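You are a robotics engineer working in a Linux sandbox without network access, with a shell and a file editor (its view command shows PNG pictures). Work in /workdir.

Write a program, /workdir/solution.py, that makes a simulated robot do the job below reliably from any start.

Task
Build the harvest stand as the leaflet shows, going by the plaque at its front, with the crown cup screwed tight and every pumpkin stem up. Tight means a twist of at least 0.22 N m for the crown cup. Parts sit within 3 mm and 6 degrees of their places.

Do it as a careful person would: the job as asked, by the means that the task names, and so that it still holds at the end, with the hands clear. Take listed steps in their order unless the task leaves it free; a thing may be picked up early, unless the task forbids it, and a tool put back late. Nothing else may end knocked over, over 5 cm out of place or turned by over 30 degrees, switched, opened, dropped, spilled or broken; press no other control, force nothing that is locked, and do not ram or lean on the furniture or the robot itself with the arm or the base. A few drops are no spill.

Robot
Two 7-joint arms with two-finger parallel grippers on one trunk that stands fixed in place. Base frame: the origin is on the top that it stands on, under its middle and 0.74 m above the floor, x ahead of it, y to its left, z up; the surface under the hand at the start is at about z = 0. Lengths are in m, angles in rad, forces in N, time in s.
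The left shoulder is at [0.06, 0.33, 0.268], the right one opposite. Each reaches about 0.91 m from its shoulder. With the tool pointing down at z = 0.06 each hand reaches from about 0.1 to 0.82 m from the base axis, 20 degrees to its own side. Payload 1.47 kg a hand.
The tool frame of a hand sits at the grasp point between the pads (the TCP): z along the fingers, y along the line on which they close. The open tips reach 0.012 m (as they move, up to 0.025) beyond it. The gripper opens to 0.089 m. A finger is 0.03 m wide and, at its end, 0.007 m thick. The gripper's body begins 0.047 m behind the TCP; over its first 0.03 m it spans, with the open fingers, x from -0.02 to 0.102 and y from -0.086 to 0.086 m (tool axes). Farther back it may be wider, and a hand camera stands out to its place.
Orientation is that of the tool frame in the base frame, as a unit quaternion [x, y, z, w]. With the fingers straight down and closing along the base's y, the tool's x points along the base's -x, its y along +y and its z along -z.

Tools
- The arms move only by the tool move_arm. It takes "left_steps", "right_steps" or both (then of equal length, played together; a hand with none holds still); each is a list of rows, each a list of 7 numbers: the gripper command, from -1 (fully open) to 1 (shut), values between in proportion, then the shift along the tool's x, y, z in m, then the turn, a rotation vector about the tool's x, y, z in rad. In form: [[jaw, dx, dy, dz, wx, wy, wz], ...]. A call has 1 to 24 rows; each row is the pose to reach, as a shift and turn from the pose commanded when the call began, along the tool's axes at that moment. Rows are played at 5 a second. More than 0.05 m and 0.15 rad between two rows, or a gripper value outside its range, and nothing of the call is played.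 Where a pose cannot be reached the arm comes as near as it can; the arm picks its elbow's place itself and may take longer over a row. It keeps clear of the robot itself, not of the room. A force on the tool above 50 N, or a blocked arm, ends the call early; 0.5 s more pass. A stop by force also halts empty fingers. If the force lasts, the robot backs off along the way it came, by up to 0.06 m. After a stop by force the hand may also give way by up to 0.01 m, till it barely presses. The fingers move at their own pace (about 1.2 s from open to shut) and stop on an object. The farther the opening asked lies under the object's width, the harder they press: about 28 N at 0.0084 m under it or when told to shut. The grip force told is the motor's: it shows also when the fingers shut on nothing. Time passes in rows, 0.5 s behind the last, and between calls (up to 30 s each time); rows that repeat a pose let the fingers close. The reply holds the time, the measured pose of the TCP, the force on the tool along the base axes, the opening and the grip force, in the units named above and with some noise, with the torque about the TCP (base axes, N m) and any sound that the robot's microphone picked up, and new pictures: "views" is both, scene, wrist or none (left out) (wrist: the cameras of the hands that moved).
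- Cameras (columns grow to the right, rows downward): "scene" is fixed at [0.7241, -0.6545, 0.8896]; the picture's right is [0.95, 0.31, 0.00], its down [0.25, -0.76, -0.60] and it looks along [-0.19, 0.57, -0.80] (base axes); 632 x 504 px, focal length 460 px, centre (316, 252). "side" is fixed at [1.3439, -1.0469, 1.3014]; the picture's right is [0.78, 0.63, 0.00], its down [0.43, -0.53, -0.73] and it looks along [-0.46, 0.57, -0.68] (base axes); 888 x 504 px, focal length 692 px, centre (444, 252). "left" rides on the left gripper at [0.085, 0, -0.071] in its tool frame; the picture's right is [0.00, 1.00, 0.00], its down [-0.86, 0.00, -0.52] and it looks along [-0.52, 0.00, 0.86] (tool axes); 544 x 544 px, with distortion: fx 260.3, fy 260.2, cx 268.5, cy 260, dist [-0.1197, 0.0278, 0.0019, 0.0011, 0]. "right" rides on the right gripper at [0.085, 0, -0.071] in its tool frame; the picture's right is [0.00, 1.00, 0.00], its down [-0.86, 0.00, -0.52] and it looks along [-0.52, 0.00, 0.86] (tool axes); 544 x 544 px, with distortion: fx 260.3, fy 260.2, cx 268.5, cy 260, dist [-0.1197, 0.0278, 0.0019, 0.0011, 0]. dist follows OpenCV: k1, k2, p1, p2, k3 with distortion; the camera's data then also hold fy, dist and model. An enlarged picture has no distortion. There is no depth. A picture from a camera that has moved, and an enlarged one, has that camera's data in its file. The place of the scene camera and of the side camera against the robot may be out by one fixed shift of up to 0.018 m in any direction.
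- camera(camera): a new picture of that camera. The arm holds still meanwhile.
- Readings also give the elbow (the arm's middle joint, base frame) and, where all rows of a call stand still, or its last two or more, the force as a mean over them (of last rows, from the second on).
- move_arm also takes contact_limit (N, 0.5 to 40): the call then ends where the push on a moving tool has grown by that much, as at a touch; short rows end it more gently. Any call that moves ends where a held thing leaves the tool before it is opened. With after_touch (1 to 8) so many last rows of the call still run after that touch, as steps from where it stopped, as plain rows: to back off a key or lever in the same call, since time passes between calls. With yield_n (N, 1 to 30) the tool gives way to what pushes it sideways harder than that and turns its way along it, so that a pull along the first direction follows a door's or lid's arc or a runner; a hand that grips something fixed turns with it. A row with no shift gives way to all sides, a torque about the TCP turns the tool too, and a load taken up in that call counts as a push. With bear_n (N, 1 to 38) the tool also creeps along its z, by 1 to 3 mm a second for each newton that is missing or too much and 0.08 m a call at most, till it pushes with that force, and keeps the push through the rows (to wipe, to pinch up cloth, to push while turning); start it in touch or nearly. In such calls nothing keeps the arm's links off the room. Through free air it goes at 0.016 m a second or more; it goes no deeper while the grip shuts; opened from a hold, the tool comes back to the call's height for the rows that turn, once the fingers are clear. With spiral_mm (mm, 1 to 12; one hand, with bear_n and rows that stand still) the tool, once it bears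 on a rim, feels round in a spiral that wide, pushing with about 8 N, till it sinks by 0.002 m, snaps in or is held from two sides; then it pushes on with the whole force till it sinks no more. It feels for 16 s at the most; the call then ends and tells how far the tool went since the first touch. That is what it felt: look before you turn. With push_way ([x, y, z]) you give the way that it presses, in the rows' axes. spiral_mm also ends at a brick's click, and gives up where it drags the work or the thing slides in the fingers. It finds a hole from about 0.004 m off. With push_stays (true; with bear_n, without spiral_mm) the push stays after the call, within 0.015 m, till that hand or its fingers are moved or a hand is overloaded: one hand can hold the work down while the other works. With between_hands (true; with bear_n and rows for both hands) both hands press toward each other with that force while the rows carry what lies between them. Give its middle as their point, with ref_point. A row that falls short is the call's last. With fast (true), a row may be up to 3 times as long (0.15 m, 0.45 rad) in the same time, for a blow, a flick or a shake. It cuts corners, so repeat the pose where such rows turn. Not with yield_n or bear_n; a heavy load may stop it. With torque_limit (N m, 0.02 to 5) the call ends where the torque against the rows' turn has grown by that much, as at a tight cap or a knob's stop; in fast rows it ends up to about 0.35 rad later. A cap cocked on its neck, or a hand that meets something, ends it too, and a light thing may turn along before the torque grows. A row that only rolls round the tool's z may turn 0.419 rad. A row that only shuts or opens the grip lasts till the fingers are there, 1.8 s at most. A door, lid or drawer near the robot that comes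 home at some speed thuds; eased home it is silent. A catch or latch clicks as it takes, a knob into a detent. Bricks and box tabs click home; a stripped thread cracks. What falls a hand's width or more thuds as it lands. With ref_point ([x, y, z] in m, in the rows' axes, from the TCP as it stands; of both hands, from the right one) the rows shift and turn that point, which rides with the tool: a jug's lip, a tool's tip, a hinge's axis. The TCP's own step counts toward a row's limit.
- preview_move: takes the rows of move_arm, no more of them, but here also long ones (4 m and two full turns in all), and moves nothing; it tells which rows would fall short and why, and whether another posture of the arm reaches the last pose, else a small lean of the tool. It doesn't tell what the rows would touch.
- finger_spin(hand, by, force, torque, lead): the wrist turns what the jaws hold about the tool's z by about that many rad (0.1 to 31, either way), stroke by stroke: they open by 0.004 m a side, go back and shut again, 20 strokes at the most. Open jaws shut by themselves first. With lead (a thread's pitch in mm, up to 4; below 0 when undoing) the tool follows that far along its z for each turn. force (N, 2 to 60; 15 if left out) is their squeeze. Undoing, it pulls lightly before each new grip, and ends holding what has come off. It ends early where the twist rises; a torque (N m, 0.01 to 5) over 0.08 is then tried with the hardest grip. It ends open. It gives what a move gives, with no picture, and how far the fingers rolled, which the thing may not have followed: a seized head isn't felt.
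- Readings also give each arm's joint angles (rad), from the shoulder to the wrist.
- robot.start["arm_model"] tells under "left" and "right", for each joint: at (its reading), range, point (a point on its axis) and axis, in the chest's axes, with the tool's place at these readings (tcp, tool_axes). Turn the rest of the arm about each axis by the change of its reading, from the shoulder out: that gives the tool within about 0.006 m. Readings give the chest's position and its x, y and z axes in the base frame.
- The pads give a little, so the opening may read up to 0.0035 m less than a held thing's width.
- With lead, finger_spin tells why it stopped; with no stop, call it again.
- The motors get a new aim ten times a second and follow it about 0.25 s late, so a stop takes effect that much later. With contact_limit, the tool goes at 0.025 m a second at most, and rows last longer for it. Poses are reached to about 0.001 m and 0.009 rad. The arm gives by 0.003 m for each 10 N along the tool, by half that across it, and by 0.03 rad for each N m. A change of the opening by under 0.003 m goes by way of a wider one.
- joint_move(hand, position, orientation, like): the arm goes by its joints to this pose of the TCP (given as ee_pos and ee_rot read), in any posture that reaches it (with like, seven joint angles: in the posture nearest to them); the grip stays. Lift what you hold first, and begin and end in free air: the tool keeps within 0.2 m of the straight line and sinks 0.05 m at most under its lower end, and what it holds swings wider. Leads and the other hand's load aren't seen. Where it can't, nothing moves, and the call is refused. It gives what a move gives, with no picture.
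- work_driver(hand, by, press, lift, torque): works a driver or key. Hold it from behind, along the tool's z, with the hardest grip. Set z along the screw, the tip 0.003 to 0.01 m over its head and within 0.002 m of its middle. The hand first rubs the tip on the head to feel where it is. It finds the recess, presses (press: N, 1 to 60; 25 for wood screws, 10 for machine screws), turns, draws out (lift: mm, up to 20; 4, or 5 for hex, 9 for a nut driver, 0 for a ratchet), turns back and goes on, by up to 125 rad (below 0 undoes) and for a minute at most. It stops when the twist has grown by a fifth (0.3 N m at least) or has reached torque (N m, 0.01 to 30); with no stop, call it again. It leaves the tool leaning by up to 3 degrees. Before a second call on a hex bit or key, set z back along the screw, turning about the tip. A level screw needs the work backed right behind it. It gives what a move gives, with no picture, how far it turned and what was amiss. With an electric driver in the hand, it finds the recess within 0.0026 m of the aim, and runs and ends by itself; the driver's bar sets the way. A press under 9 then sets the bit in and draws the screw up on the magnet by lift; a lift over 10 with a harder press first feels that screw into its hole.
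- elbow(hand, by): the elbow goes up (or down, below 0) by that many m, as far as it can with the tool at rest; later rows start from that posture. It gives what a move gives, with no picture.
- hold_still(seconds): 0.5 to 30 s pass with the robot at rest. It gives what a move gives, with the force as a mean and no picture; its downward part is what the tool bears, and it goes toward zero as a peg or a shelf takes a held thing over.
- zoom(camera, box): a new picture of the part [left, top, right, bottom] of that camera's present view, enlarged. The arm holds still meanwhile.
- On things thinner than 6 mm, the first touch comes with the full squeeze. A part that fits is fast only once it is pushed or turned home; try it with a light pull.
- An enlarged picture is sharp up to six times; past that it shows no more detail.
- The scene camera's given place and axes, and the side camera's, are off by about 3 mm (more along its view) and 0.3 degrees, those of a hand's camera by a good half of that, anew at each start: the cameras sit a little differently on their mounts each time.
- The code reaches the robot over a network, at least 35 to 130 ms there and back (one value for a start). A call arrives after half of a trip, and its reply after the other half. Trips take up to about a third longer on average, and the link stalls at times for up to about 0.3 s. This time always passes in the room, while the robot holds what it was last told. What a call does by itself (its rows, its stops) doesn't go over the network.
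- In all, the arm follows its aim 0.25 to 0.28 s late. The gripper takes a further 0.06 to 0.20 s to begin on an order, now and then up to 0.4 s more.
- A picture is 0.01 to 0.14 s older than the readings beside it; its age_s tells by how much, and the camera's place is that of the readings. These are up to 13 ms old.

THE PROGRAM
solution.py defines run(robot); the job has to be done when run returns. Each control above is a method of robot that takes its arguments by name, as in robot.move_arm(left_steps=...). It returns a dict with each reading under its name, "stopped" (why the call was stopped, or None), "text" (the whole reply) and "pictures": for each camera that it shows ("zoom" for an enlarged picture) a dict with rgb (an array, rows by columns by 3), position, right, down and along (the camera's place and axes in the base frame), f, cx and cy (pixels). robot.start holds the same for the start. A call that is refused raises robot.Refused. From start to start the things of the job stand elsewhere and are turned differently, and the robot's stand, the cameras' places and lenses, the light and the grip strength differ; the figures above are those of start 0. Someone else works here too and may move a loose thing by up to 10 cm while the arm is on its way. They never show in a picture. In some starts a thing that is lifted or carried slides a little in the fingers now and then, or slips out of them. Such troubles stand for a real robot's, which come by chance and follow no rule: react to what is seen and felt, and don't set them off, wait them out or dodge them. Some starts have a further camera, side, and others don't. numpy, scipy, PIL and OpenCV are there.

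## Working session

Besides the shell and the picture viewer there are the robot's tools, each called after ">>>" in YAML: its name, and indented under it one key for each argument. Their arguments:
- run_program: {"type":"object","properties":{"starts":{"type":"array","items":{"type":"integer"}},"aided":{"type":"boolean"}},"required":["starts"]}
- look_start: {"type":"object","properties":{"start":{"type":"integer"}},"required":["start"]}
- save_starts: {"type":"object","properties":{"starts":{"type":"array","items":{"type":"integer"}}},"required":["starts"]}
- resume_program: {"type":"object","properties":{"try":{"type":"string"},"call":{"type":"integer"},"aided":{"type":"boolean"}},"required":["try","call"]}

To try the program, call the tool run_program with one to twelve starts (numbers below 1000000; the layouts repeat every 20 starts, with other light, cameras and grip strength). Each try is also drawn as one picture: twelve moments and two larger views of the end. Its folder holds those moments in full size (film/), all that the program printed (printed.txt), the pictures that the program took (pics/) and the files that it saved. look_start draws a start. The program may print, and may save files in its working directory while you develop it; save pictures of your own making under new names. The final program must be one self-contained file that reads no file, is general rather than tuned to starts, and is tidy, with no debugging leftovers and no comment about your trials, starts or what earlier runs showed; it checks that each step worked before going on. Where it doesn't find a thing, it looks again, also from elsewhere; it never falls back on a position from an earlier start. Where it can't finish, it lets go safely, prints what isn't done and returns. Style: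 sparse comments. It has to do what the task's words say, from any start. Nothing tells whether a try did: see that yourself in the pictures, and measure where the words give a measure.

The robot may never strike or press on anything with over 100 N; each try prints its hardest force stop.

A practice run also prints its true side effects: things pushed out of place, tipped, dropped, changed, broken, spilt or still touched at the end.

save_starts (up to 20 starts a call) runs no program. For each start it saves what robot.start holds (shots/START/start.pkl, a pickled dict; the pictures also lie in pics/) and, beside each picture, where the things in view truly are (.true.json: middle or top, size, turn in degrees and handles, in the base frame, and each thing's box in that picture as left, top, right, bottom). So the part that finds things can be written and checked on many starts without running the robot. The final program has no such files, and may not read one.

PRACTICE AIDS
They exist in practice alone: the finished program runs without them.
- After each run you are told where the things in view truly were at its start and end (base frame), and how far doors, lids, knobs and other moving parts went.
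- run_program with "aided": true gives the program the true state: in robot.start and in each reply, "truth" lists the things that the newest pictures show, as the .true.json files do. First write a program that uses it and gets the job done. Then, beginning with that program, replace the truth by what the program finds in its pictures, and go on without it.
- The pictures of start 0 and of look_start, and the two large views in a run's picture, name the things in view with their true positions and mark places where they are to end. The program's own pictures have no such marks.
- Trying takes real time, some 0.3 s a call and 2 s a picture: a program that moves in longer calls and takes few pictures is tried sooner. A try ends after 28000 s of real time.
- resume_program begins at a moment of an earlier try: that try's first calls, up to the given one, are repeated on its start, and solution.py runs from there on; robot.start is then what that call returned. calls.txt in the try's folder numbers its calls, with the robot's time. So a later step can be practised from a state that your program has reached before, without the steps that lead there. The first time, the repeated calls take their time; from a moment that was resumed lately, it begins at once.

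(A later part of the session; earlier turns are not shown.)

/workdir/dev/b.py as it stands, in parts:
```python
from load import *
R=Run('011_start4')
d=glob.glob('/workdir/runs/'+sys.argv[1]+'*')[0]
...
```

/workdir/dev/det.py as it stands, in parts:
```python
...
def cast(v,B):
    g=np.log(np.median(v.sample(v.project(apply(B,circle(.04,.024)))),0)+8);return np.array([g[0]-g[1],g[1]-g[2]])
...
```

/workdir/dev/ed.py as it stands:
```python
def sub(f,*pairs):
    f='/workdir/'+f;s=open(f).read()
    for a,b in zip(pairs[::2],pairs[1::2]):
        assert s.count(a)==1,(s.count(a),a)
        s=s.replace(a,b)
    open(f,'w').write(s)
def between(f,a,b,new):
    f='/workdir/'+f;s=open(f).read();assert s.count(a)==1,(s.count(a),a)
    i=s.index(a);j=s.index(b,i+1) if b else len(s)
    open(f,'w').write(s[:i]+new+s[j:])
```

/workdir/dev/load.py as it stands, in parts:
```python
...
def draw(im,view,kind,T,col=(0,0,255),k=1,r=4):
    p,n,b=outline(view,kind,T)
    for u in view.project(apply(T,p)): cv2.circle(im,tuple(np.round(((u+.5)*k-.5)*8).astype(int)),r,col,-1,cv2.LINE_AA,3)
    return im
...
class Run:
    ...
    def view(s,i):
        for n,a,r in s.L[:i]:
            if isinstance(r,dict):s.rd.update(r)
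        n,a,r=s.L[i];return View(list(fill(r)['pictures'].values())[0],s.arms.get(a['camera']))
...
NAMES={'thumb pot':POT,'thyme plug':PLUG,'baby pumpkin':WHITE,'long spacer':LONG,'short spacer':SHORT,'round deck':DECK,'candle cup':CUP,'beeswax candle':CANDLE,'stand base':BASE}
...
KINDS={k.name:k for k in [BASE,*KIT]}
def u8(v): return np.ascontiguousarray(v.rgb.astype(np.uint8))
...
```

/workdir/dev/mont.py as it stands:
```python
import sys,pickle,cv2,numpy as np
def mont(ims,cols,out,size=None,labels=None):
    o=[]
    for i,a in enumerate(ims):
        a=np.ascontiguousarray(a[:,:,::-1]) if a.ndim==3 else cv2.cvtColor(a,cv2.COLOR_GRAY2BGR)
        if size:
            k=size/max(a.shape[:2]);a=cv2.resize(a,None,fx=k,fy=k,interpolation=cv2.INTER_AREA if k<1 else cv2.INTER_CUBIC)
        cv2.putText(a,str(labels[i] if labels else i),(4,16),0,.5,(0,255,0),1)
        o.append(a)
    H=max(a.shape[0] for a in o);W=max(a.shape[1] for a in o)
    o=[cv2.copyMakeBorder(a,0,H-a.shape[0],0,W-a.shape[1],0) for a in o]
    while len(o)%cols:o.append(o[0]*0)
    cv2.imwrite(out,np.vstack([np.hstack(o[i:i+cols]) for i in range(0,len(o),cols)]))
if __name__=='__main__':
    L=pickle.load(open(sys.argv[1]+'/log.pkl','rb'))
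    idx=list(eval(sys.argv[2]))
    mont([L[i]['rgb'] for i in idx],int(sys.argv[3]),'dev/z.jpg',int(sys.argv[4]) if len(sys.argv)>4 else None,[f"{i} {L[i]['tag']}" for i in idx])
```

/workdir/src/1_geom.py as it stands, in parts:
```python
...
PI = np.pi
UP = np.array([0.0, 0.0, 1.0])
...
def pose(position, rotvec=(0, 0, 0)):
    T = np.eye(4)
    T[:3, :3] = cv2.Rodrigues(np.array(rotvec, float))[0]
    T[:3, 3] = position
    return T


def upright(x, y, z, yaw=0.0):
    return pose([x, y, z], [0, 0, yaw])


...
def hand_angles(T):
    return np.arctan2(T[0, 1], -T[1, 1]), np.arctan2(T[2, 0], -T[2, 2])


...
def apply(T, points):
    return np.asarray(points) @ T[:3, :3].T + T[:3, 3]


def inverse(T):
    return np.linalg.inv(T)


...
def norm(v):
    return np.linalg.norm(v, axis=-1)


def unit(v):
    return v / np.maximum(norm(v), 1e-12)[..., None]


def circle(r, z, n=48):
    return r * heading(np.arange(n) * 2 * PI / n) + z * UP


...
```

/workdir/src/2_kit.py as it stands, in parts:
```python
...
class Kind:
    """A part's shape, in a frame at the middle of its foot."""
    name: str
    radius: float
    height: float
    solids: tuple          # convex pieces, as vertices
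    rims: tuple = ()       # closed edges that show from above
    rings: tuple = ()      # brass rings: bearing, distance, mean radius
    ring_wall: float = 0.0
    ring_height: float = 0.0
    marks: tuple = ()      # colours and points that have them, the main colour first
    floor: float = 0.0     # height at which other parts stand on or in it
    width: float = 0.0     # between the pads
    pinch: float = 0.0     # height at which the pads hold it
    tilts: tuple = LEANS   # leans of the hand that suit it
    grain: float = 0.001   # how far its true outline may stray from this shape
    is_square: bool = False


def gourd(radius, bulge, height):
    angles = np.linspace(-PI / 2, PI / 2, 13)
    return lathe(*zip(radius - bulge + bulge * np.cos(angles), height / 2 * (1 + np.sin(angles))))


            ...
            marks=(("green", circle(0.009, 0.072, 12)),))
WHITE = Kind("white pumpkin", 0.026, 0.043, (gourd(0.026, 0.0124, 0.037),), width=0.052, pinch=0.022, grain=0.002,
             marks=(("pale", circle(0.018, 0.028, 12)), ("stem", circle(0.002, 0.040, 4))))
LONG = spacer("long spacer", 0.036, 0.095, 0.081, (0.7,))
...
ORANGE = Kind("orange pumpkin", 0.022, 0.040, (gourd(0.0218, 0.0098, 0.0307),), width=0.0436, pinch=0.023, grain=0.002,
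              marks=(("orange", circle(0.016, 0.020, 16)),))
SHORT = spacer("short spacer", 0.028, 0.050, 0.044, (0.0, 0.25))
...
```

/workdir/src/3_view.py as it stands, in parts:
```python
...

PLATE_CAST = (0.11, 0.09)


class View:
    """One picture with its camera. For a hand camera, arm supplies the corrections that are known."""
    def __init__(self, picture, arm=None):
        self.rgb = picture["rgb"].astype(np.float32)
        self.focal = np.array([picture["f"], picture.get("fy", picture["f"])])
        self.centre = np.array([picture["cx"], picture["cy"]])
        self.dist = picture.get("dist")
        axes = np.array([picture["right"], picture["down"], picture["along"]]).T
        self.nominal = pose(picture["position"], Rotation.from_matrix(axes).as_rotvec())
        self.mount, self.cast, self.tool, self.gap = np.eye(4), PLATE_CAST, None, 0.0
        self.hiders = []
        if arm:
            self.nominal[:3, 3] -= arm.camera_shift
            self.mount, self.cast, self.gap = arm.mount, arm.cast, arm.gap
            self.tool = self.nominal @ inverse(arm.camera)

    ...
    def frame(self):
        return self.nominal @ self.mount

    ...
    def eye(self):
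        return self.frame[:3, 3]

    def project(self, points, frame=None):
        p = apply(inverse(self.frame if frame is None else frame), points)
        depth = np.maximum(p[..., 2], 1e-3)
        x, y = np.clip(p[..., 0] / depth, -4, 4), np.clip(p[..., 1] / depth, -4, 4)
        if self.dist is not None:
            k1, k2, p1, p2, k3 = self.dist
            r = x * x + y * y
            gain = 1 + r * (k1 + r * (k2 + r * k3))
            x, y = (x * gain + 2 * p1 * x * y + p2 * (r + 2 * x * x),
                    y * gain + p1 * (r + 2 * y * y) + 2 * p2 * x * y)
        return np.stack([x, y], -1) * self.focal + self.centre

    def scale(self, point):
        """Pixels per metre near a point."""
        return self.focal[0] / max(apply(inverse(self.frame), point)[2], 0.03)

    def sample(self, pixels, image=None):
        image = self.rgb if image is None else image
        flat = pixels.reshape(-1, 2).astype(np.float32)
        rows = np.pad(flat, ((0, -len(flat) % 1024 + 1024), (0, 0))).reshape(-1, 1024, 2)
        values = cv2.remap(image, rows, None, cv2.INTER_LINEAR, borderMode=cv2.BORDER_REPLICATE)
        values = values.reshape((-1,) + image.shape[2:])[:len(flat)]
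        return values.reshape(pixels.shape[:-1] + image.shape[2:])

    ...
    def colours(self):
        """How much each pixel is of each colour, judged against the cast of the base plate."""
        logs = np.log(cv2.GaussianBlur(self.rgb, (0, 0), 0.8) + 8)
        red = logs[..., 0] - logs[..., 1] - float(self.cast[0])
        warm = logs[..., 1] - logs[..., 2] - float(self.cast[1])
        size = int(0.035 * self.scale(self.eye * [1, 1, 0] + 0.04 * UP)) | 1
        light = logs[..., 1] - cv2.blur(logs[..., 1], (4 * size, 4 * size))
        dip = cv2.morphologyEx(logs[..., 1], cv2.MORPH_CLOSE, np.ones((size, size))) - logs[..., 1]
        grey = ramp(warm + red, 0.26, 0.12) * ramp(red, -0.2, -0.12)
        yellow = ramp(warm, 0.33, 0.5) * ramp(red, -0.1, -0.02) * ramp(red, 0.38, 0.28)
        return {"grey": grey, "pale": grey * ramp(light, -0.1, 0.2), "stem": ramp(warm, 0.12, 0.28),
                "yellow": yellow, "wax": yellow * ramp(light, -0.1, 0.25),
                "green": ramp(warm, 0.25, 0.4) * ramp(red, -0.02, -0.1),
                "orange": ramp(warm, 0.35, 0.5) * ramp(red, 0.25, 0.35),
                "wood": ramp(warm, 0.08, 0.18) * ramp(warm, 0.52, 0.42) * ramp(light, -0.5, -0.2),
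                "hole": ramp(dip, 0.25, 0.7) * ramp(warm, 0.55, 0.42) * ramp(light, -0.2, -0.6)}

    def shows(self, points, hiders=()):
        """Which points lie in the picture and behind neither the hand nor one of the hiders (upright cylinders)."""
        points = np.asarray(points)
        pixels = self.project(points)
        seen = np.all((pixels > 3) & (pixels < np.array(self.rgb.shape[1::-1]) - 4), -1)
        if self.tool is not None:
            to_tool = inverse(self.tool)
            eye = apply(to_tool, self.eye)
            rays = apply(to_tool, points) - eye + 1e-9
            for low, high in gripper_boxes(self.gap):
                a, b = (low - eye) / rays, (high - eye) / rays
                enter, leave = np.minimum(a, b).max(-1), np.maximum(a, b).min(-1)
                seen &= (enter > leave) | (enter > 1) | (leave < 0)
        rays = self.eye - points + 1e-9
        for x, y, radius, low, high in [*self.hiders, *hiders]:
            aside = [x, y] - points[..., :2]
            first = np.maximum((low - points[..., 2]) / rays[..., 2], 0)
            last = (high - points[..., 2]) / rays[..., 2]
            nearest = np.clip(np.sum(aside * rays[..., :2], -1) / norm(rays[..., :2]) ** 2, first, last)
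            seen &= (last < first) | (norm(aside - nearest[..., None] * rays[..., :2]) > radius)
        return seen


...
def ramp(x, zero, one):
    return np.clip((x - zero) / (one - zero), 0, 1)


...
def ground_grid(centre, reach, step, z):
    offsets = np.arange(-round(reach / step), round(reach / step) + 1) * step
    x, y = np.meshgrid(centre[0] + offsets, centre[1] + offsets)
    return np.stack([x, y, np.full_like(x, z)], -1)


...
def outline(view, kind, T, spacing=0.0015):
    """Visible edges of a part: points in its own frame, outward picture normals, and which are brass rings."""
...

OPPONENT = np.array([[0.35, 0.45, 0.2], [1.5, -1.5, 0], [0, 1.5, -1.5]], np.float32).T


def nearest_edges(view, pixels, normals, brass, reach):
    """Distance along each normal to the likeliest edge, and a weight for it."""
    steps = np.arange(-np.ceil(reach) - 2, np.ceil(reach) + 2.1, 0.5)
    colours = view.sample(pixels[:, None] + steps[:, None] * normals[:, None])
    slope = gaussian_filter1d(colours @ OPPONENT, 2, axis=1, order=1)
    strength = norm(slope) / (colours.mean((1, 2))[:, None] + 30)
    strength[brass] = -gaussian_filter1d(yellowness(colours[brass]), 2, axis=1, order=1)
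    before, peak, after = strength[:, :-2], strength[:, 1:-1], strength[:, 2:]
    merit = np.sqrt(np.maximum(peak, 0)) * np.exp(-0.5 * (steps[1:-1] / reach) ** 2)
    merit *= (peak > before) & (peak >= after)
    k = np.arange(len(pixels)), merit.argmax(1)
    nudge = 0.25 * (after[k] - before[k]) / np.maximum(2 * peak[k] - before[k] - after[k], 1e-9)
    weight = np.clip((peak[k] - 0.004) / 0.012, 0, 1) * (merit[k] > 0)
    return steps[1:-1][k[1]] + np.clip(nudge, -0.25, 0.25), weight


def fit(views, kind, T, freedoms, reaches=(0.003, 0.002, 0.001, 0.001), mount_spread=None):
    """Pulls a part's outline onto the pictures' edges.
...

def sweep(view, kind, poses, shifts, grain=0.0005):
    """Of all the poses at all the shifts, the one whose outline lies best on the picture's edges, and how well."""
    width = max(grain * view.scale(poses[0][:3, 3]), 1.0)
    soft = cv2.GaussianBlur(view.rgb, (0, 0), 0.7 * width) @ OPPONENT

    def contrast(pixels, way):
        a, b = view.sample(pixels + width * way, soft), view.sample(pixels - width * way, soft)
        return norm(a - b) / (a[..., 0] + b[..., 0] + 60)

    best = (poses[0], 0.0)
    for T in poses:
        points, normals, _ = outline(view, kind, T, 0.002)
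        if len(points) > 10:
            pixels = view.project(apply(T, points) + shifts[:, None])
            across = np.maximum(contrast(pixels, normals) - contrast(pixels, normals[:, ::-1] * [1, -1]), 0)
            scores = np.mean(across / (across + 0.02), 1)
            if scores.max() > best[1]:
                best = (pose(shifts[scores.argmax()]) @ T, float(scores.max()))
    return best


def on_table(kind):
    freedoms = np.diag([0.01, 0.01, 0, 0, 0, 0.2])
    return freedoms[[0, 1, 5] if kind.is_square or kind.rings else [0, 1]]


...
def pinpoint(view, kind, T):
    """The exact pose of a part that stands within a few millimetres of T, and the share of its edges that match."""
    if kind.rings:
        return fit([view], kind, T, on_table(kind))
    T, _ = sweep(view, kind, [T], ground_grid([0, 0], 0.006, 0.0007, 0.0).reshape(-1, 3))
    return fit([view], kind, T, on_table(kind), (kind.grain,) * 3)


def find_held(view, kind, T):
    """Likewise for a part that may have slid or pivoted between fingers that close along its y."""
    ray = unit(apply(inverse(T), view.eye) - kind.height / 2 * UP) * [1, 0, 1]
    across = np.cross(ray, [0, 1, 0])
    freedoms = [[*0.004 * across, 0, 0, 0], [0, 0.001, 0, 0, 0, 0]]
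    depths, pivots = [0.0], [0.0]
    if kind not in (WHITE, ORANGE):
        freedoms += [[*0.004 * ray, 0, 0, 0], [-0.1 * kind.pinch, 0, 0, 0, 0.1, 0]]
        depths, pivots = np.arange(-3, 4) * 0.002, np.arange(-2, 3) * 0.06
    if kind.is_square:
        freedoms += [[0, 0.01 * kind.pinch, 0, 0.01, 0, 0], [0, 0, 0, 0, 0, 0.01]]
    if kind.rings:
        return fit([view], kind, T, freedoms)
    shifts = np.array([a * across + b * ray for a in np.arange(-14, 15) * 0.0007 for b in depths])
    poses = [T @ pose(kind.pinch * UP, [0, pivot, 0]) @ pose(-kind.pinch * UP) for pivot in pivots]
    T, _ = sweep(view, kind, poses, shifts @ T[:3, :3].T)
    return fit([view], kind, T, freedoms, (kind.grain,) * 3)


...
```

```bash
cd /workdir/dev; cat >> load.py <<'EOF'
def records(pat,**w):
    for d in sorted(glob.glob('/workdir/runs/'+pat)):
        if not os.path.exists(d+'/rec.pkl'):continue
        R=Run(os.path.basename(d))
        for e in pickle.load(open(d+'/rec.pkl','rb')):
            if all(e[k] in (v if isinstance(v,tuple) else (v,)) for k,v in w.items()):
                e['view']=R.view(e['i']);e['view'].hiders=e['hiders'];e['run']=os.path.basename(d);e['R']=R
                c=[t for t in e['truth'] or [] if t['name'] in NAMES and NAMES[t['name']].name==e['kind']]
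                e['true']=min(c,key=lambda t:norm(np.array(t['centre'])-e['T'][:3,3])) if c else None
                yield e
EOF
cat > t.py <<'EOF'
from load import *
ims=[]
for e in list(records('018_start7',kind='white pumpkin'))[:10]:
    v=e['view'];t=e['true'];c=np.array(t['centre']);print(e['i'],e['caller'],t)
    foot=c-[0,0,.0215]
    a=np.linspace(-.9,PI/2,50);prof=np.r_[np.c_[.0126+.0124*np.cos(a),.0185+.0175*np.sin(a)],np.c_[np.linspace(.0126,0,20),np.linspace(.036,.033,20)]]
    P=foot+np.array([circle(r,z,240) for r,z in prof])
    im=v.sample(v.project(P)).astype(np.uint8)
    ims+= [draw(u8(v),v,WHITE,pose(foot),(0,255,255),r=8),cv2.resize(im,(544,544))]
mont(ims,5,'z.jpg',300,list(range(20)))
EOF
python3 t.py | cut -c1-170
```

```text
206 pick {'name': 'baby pumpkin', 'centre': [0.396, -0.264, 0.029], 'size': [0.05, 0.053, 0.043], 'yaw': 173.0, 'tilt': 0, 'foot_top_z': [0.008, 0.051]}
210 measure_held {'name': 'baby pumpkin', 'centre': [0.396, -0.264, 0.049], 'size': [0.05, 0.053, 0.043], 'yaw': 173.0, 'tilt': 0, 'foot_top_z': [0.028, 0.071]}
216 measure_held {'name': 'baby pumpkin', 'centre': [0.537, -0.038, 0.101], 'size': [0.05, 0.053, 0.043], 'yaw': 147.0, 'tilt': 0, 'foot_top_z': [0.08, 0.123]}
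218 measure_held {'name': 'baby pumpkin', 'centre': [0.538, -0.039, 0.054], 'size': [0.05, 0.053, 0.043], 'yaw': 147.0, 'tilt': 0, 'foot_top_z': [0.032, 0.075]}
224 misfit {'name': 'baby pumpkin', 'centre': [0.531, -0.039, 0.046], 'size': [0.05, 0.053, 0.043], 'yaw': 147.0, 'tilt': 3, 'foot_top_z': [0.023, 0.069]}
228 pick {'name': 'baby pumpkin', 'centre': [0.531, -0.039, 0.046], 'size': [0.05, 0.053, 0.043], 'yaw': 147.0, 'tilt': 3, 'foot_top_z': [0.023, 0.069]}
232 measure_held {'name': 'baby pumpkin', 'centre': [0.532, -0.039, 0.066], 'size': [0.05, 0.053, 0.043], 'yaw': 148.0, 'tilt': 3, 'foot_top_z': [0.043, 0.089]}
237 measure_held {'name': 'baby pumpkin', 'centre': [0.529, -0.038, 0.093], 'size': [0.05, 0.053, 0.043], 'yaw': 148.0, 'tilt': 3, 'foot_top_z': [0.07, 0.116]}
239 measure_held {'name': 'baby pumpkin', 'centre': [0.527, -0.039, 0.051], 'size': [0.05, 0.053, 0.043], 'yaw': 147.0, 'tilt': 3, 'foot_top_z': [0.028, 0.074]}
244 misfit {'name': 'baby pumpkin', 'centre': [0.527, -0.04, 0.048], 'size': [0.05, 0.053, 0.043], 'yaw': 147.0, 'tilt': 20, 'foot_top_z': [0.016, 0.08]}
```

View /workdir/dev/z.jpg

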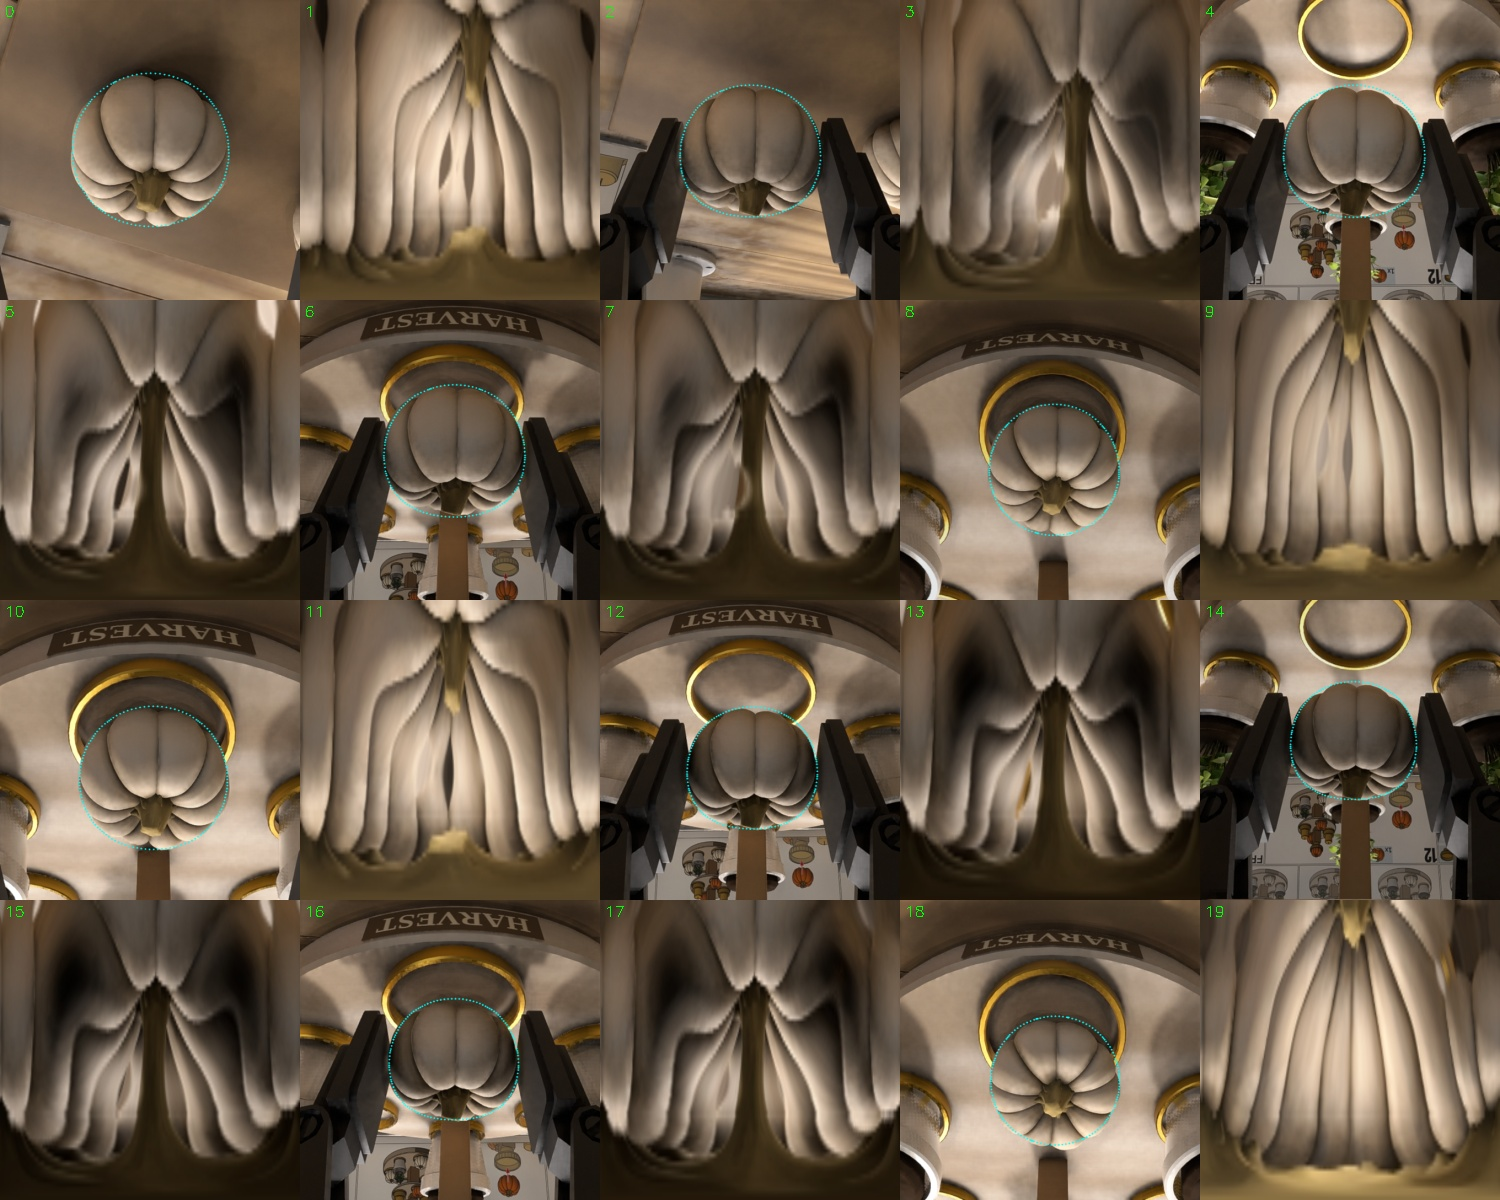

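```bash
cd /workdir/dev; cat > t.py <<'EOF'
from load import *
from dataclasses import replace
E=[e for e in records('018_*',kind='white pumpkin') if e['true']['tilt']<=1]
print(len(E))
def true(e): return np.array(e['true']['centre'])-[0,0,.0213]
for rad,b,h,z0 in product((.025,.0255,.026),(.0124,.015),(.035,.036,.037),(0,)):
    K=replace(WHITE,solids=(gourd(rad,b,h),));er=[];ms=[]
    for e in E[::2]:
        T0=upright(*true(e),hand_angles(e['view'].tool)[0])
        T,m=fit([e['view']],K,T0,np.eye(6)[:3]*.01,(.0015,)*3);T2,m2=fit([e['view']],K,T0,np.eye(6)[:2]*.01,(.0015,)*3)
        er.append(np.r_[(inverse(T0)@T)[:3,3],(inverse(T0)@T2)[:2,3]]*1000);ms.append(m2)
    print(rad,b,h,np.median(er,0),np.std(er,0),np.mean(ms).round(3))
def lg(v,p):
    l=np.log(v.sample(v.project(p))+8);return np.r_[np.median(l[:,0]-l[:,1])-v.cast[0],np.median(l[:,1]-l[:,2])-v.cast[1],np.median(l[:,1])]
print('white stem',np.percentile([lg(e['view'],true(e)+circle(.002,.038,8)) for e in E],[2,50,98],axis=0).T)
print('white skin',np.percentile([lg(e['view'],true(e)+circle(.012,.025,8)) for e in E],[2,50,98],axis=0).T)
R=Run('011_start4')
for i,f in((226,[.60059,.12904,.008]),(252,[.60633,.20245,.008])):
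    v=R.view(i);print(lg(v,f+circle(.002,.035,8)),lg(v,f+circle(.012,.025,8)))
EOF
python3 t.py
```

```text
49
0.025 0.0124 0.035 [ 2.25 -0.01  1.98  0.22  0.26] [0.85 0.54 1.69 0.58 0.57] 0.626
0.025 0.0124 0.036 [ 1.87 -0.    1.51  0.33  0.38] [0.91 0.44 1.55 0.65 0.57] 0.647
0.025 0.0124 0.037 [1.48 0.01 0.72 0.65 0.28] [0.92 0.46 1.39 0.61 0.55] 0.68
0.025 0.015 0.035 [3.19 0.03 2.65 1.03 0.13] [1.24 0.62 2.11 0.52 0.53] 0.623
0.025 0.015 0.036 [3.22 0.1  2.03 1.11 0.22] [0.96 0.54 1.91 0.65 0.54] 0.615
0.025 0.015 0.037 [3.01 0.08 1.66 1.07 0.2 ] [0.78 0.45 1.73 0.76 0.59] 0.65
0.0255 0.0124 0.035 [ 1.04 -0.01  1.63 -0.35  0.27] [0.75 0.49 1.26 0.54 0.54] 0.677
0.0255 0.0124 0.036 [ 0.8  -0.12  0.96 -0.12  0.06] [0.8  0.45 1.13 0.51 0.48] 0.688
0.0255 0.0124 0.037 [ 0.15 -0.07  0.04  0.12 -0.06] [0.89 0.44 1.04 0.45 0.42] 0.688
0.0255 0.015 0.035 [1.69 0.07 1.93 0.2  0.12] [1.33 0.59 2.02 0.44 0.66] 0.653
0.0255 0.015 0.036 [1.82 0.05 1.9  0.33 0.14] [0.84 0.53 1.43 0.55 0.62] 0.667
0.0255 0.015 0.037 [ 1.64 -0.12  1.44  0.62  0.17] [0.7  0.47 1.22 0.63 0.51] 0.693
0.026 0.0124 0.035 [-0.55 -0.02  0.41 -0.85  0.  ] [0.77 0.49 0.89 0.5  0.46] 0.694
0.026 0.0124 0.036 [-0.91 -0.13 -0.11 -0.68 -0.08] [0.79 0.48 0.74 0.48 0.47] 0.715
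0.026 0.0124 0.037 [-1.3  -0.08 -0.93 -0.36 -0.06] [0.77 0.45 0.54 0.44 0.51] 0.7
0.026 0.015 0.035 [ 0.41  0.06  0.89 -0.42  0.14] [1.09 0.55 1.32 0.39 0.68] 0.682
0.026 0.015 0.036 [ 0.23 -0.08  0.72 -0.17  0.02] [0.77 0.52 0.97 0.53 0.52] 0.683
0.026 0.015 0.037 [ 0.07 -0.16  0.15  0.06 -0.14] [0.7  0.51 0.8  0.48 0.49] 0.713
white stem [[0.1  0.13 0.15]
 [0.38 0.44 0.48]
 [3.62 3.86 4.47]]
white skin [[0.01 0.03 0.05]
 [0.03 0.05 0.09]
 [3.97 4.61 4.96]]
[0.12 0.39 4.45] [0.5  0.84 4.04]
[0.11 0.36 4.31] [0.51 0.98 4.41]
```

```bash
cd /workdir/dev; cat > a.py <<'EOF'
from ed import *
sub('src/2_kit.py','gourd(0.026, 0.0124, 0.037)','gourd(0.026, 0.0145, 0.0368)',
'''("stem", circle(0.002, 0.040, 4))))''','''("stem", circle(0.002, 0.040, 4))),
             crest=("stem", circle(0.002, 0.038, 6)))''',
'''marks=(("orange", circle(0.016, 0.020, 16)),))''','''marks=(("orange", circle(0.016, 0.020, 16)),), crest=("stem", circle(0.002, 0.034, 6)))''',
'''    floor: float = 0.0 ''','''    crest: tuple = ()      # a colour and its points that tell the top from the bottom
    floor: float = 0.0 ''')
sub('src/3_view.py','''"stem": ramp(warm, 0.12, 0.28),
''','''
                "stem": ramp(warm, 0.12, 0.28) * ramp(warm, 0.7, 0.58) * ramp(red, 0.32, 0.22),
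''','''ramp(light, -0.1, 0.2), \n''','''ramp(light, -0.1, 0.2),\n''',
'''        self.hiders = []
''','''        self.hiders, self.fields = [], {}
''','''    def shows(self, points''','''    def edge_field(self, width):
        """For each pixel, how clear an edge of that width runs there, times cosine and sine of twice its direction."""
        if width not in self.fields:
            soft = cv2.GaussianBlur(self.rgb, (0, 0), width) @ OPPONENT
            gain = width / 8 / (soft[..., :1] + 30)
            x, y = cv2.Sobel(soft, -1, 1, 0) * gain, cv2.Sobel(soft, -1, 0, 1) * gain
            xx, yy, xy = (x * x).sum(-1), (y * y).sum(-1), (x * y).sum(-1)
            strength = np.sqrt(xx + yy) + 1e-6
            self.fields[width] = np.stack([xx - yy, 2 * xy], -1) / (strength * (strength + SAT))[..., None]
        return self.fields[width]

    def shows(self, points''','''PLATE_CAST = (0.11, 0.09)
''','''PLATE_CAST = (0.11, 0.09)
SAT = 0.03
OPPONENT = np.array([[0.35, 0.45, 0.2], [1.5, -1.5, 0], [0, 1.5, -1.5]], np.float32).T
''','''OPPONENT = np.array([[0.35, 0.45, 0.2], [1.5, -1.5, 0], [0, 1.5, -1.5]], np.float32).T


def nearest''','def nearest')
between('src/3_view.py','    def project(self','    def scale(self','''    def project(self, points, frame=None):
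        return self.through_lens(*np.moveaxis(apply(inverse(self.frame if frame is None else frame), points), -1, 0))

    def project_shifted(self, points, shifts):
        """Pixels of all the points (columns) at all the shifts (rows)."""
        points, shifts = apply(inverse(self.frame), points).T, (shifts @ self.frame[:3, :3]).T
        return self.through_lens(*points.astype(np.float32, "C")[:, None] + shifts.astype(np.float32, "C")[..., None])

    def through_lens(self, x, y, z):
        depth = np.maximum(z, 1e-3)
        x, y = np.clip(x / depth, -4, 4), np.clip(y / depth, -4, 4)
        if self.dist is not None:
            k1, k2, p1, p2, k3 = self.dist
            r = x * x + y * y
            gain = 1 + r * (k1 + r * (k2 + r * k3))
            x, y = (x * gain + 2 * p1 * x * y + p2 * (r + 2 * x * x),
                    y * gain + p1 * (r + 2 * y * y) + 2 * p2 * x * y)
        return np.stack([x * self.focal[0] + self.centre[0], y * self.focal[1] + self.centre[1]], -1)

''')
sub('src/3_view.py','''np.array([picture["f"], picture.get("fy", picture["f"])])''','''float(picture["f"]), float(picture.get("fy", picture["f"]))''',
'''np.array([picture["cx"], picture["cy"]])''','''float(picture["cx"]), float(picture["cy"])''')
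between('src/3_view.py','def sweep(view','def on_table','''def likeness(view, kind, T, shifts, grain):
    """How well the picture's edges and colours fit the part at T, for each of the shifts."""
    points, normals, _ = outline(view, kind, T, max(0.002, 2.5 * grain))
    if len(points) < 10:
        return np.zeros(len(shifts))
    field = view.edge_field(max(round(2 * grain * view.scale(T[:3, 3])) / 2, 1.0))
    x, y = normals.T
    ways = np.stack([x * x - y * y, 2 * x * y], -1).astype(np.float32)
    score = view.sample(view.project_shifted(apply(T, points), shifts), field).reshape(len(shifts), -1) @ ways.ravel()
    score /= len(points)
    if kind.crest:
        colour, points = kind.crest
        if unit(view.eye - apply(T, points[0])) @ T[:3, 2] < 0.2:
            return 0.85 * score
        score *= 0.4 + 0.6 * view.sample(view.project_shifted(apply(T, points), shifts), view.colours[colour]).mean(1)
    return score


def sweep(views, kind, poses, shifts, grain=0.0004):
    """Each pose at the shift where it looks most like the pictures, as (score, pose), the best first."""
    found = []
    for T in poses:
        scores = np.mean([likeness(view, kind, T, shifts, grain) for view in views], 0)
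        found.append((float(scores.max()), pose(shifts[scores.argmax()]) @ T))
    return sorted(found, key=lambda result: -result[0])


''')
sub('src/3_view.py','T, _ = sweep(view, kind, [T], ground_grid([0, 0], 0.006, 0.0007, 0.0).reshape(-1, 3))','_, T = sweep([view], kind, [T], ground_grid([0, 0], 0.008, 0.0006, 0.0).reshape(-1, 3))[0]',
'T, _ = sweep(view, kind, poses, shifts @ T[:3, :3].T)','_, T = sweep([view], kind, poses, shifts @ T[:3, :3].T)[0]')
EOF
python3 a.py; cat > t.py <<'EOF'
from load import *
import load
from collections import defaultdict
rng=np.random.default_rng(0);out=defaultdict(list)
for e in records('018_*'):
    t=e['true'];K=KINDS[e['kind']];v=e['view']
    if t['tilt']>3 or norm((t['centre']-e['T'][:3,3])[:2])>.02:continue
    foot=np.array(t['centre'])-[0,0,t['size'][2]/2]
    T0=upright(*foot,hand_angles(v.tool)[0])
    if e['fn']=='pinpoint':
        T0[2,3]=e['T'][2,3];P=T0@pose([*rng.uniform(-.005,.005,2),0])
    else:P=T0@pose([rng.uniform(-.003,.003),0,rng.uniform(-.003,.003)])
    for sat in (.02,.05,.1):
        load.SAT=sat;v.fields={}
        T,m=(pinpoint if e['fn']=='pinpoint' else find_held)(v,K,P)
        d=apply(inverse(T0)@T,K.height/2*UP)-K.height/2*UP
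        out[e['kind'],e['caller'],sat].append(np.r_[d*1000,m])
        if norm(d[:2])>.003 and sat==.05:print(e['run'],e['i'],e['kind'],e['caller'],d*1000,m)
for k in sorted(out):
    a=np.array(out[k]);print(k,len(a),np.median(a,0),a.std(0),'max',np.abs(a[:,:3]).max(0),a[:,3].min().round(2))
EOF
time python3 t.py
```

```text
018_start1 156 thyme plug measure_held [3.54 0.02 1.54] 0.5866921544075012
018_start1 203 thyme plug measure_held [-3.89  0.4  -7.64] 0.7406805157661438
018_start1 262 white pumpkin misfit [ 9.46 -0.44  0.  ] 0.7858558893203735
018_start1 266 white pumpkin pick [ 9.73 -0.54  0.  ] 0.7349234223365784
018_start10 128 thumb pot measure_held [-3.56 -0.28 -2.75] 0.7249343395233154
018_start10 201 thyme plug measure_held [ 3.29 -0.6   6.11] 0.7091318368911743
018_start10 232 white pumpkin pick [11.1  -1.43  0.  ] 0.6974796652793884
018_start6 171 thyme plug measure_held [3.57 0.06 1.63] 0.7048549056053162
018_start6 176 thyme plug measure_held [-4.82 -0.17 -7.78] 0.6870535016059875
018_start7 131 thumb pot measure_held [-3.8  -0.26 -3.13] 0.7210639715194702
018_start7 173 thyme plug measure_held [-5.75  0.09 -6.06] 0.6778071522712708
018_start7 175 thyme plug measure_held [-5.45 -0.15 -6.61] 0.664225697517395
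018_start9 173 thyme plug measure_held [-7.66 -0.32 -9.3 ] 0.6677414178848267
018_start9 180 thyme plug measure_held [-5.41 -0.38 -5.84] 0.5894413590431213
('thumb pot', 'measure_held', 0.02) 52 [-0.1  -0.22 -0.44  0.88] [0.92 0.36 0.67 0.05] max [3.8  0.87 3.13] 0.72
('thumb pot', 'measure_held', 0.05) 52 [-0.1  -0.22 -0.35  0.88] [0.86 0.36 0.65 0.05] max [3.8  0.87 3.13] 0.72
('thumb pot', 'measure_held', 0.1) 52 [-0.1  -0.22 -0.35  0.88] [0.86 0.36 0.65 0.05] max [3.8  0.87 3.13] 0.72
('thumb pot', 'misfit', 0.02) 17 [ 0.19 -0.29  0.    0.93] [0.32 0.28 0.   0.02] max [0.93 0.76 0.  ] 0.88
('thumb pot', 'misfit', 0.05) 17 [ 0.19 -0.29  0.    0.93] [0.32 0.28 0.   0.02] max [0.93 0.76 0.  ] 0.88
('thumb pot', 'misfit', 0.1) 17 [ 0.19 -0.29  0.    0.93] [0.32 0.28 0.   0.02] max [0.93 0.76 0.  ] 0.88
('thumb pot', 'pick', 0.02) 18 [ 0.2  -0.2   0.    0.97] [0.36 0.38 0.   0.02] max [0.96 0.81 0.  ] 0.89
('thumb pot', 'pick', 0.05) 18 [ 0.2  -0.2   0.    0.97] [0.36 0.38 0.   0.02] max [0.96 0.81 0.  ] 0.89
('thumb pot', 'pick', 0.1) 18 [ 0.2  -0.2   0.    0.97] [0.36 0.38 0.   0.02] max [0.96 0.81 0.  ] 0.89
('thyme plug', 'measure_held', 0.02) 45 [-1.5  -0.33 -0.77  0.9 ] [2.15 0.5  3.2  0.11] max [7.66 1.28 9.3 ] 0.59
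('thyme plug', 'measure_held', 0.05) 45 [-1.65 -0.32 -0.9   0.9 ] [2.25 0.5  3.49 0.13] max [7.66 1.28 9.3 ] 0.46
('thyme plug', 'measure_held', 0.1) 45 [-1.65 -0.31 -1.16  0.84] [2.08 0.49 3.57 0.13] max [7.66 1.28 9.3 ] 0.46
('thyme plug', 'misfit', 0.02) 15 [-0.55 -0.71  0.    0.82] [1.03 0.8  0.   0.09] max [2.8  1.44 0.  ] 0.58
('thyme plug', 'misfit', 0.05) 15 [-0.55 -0.71  0.    0.82] [0.85 0.72 0.   0.08] max [1.84 1.44 0.  ] 0.62
('thyme plug', 'misfit', 0.1) 15 [-0.55 -0.71  0.    0.82] [0.85 0.72 0.   0.08] max [1.84 1.44 0.  ] 0.62
('thyme plug', 'pick', 0.02) 15 [-0.67 -0.76  0.    0.79] [0.39 0.51 0.   0.03] max [1.32 1.47 0.  ] 0.71
('thyme plug', 'pick', 0.05) 15 [-0.67 -0.76  0.    0.78] [0.39 0.51 0.   0.03] max [1.32 1.47 0.  ] 0.71
('thyme plug', 'pick', 0.1) 15 [-0.67 -0.76  0.    0.78] [0.39 0.51 0.   0.03] max [1.32 1.47 0.  ] 0.71
('white pumpkin', 'measure_held', 0.02) 43 [ 0.18 -0.03  0.51  0.8 ] [1.11 0.47 0.88 0.06] max [2.5  1.21 1.98] 0.62
('white pumpkin', 'measure_held', 0.05) 43 [ 0.18 -0.03  0.51  0.8 ] [1.11 0.47 0.88 0.06] max [2.5  1.21 1.98] 0.62
('white pumpkin', 'measure_held', 0.1) 43 [ 0.18 -0.03  0.51  0.8 ] [1.11 0.47 0.87 0.06] max [2.5  1.22 1.98] 0.62
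('white pumpkin', 'misfit', 0.02) 7 [-0.14 -0.29  0.    0.76] [3.04 0.56 0.   0.06] max [8.57 0.87 0.  ] 0.59
('white pumpkin', 'misfit', 0.05) 7 [-0.28 -0.44  0.    0.76] [3.39 0.37 0.   0.04] max [9.46 0.87 0.  ] 0.69
('white pumpkin', 'misfit', 0.1) 7 [-0.28 -0.44  0.    0.76] [3.39 0.37 0.   0.04] max [9.46 0.87 0.  ] 0.69
('white pumpkin', 'pick', 0.02) 14 [-0.35 -0.32  0.    0.79] [0.43 0.54 0.   0.05] max [1.23 1.14 0.  ] 0.69
('white pumpkin', 'pick', 0.05) 14 [-0.34 -0.32  0.    0.78] [3.78 0.6  0.   0.05] max [11.1   1.43  0.  ] 0.69
('white pumpkin', 'pick', 0.1) 14 [-0.34 -0.32  0.    0.78] [3.78 0.6  0.   0.05] max [11.1   1.43  0.  ] 0.69
real	0m28.827s
user	0m27.830s
sys	0m1.208s
```

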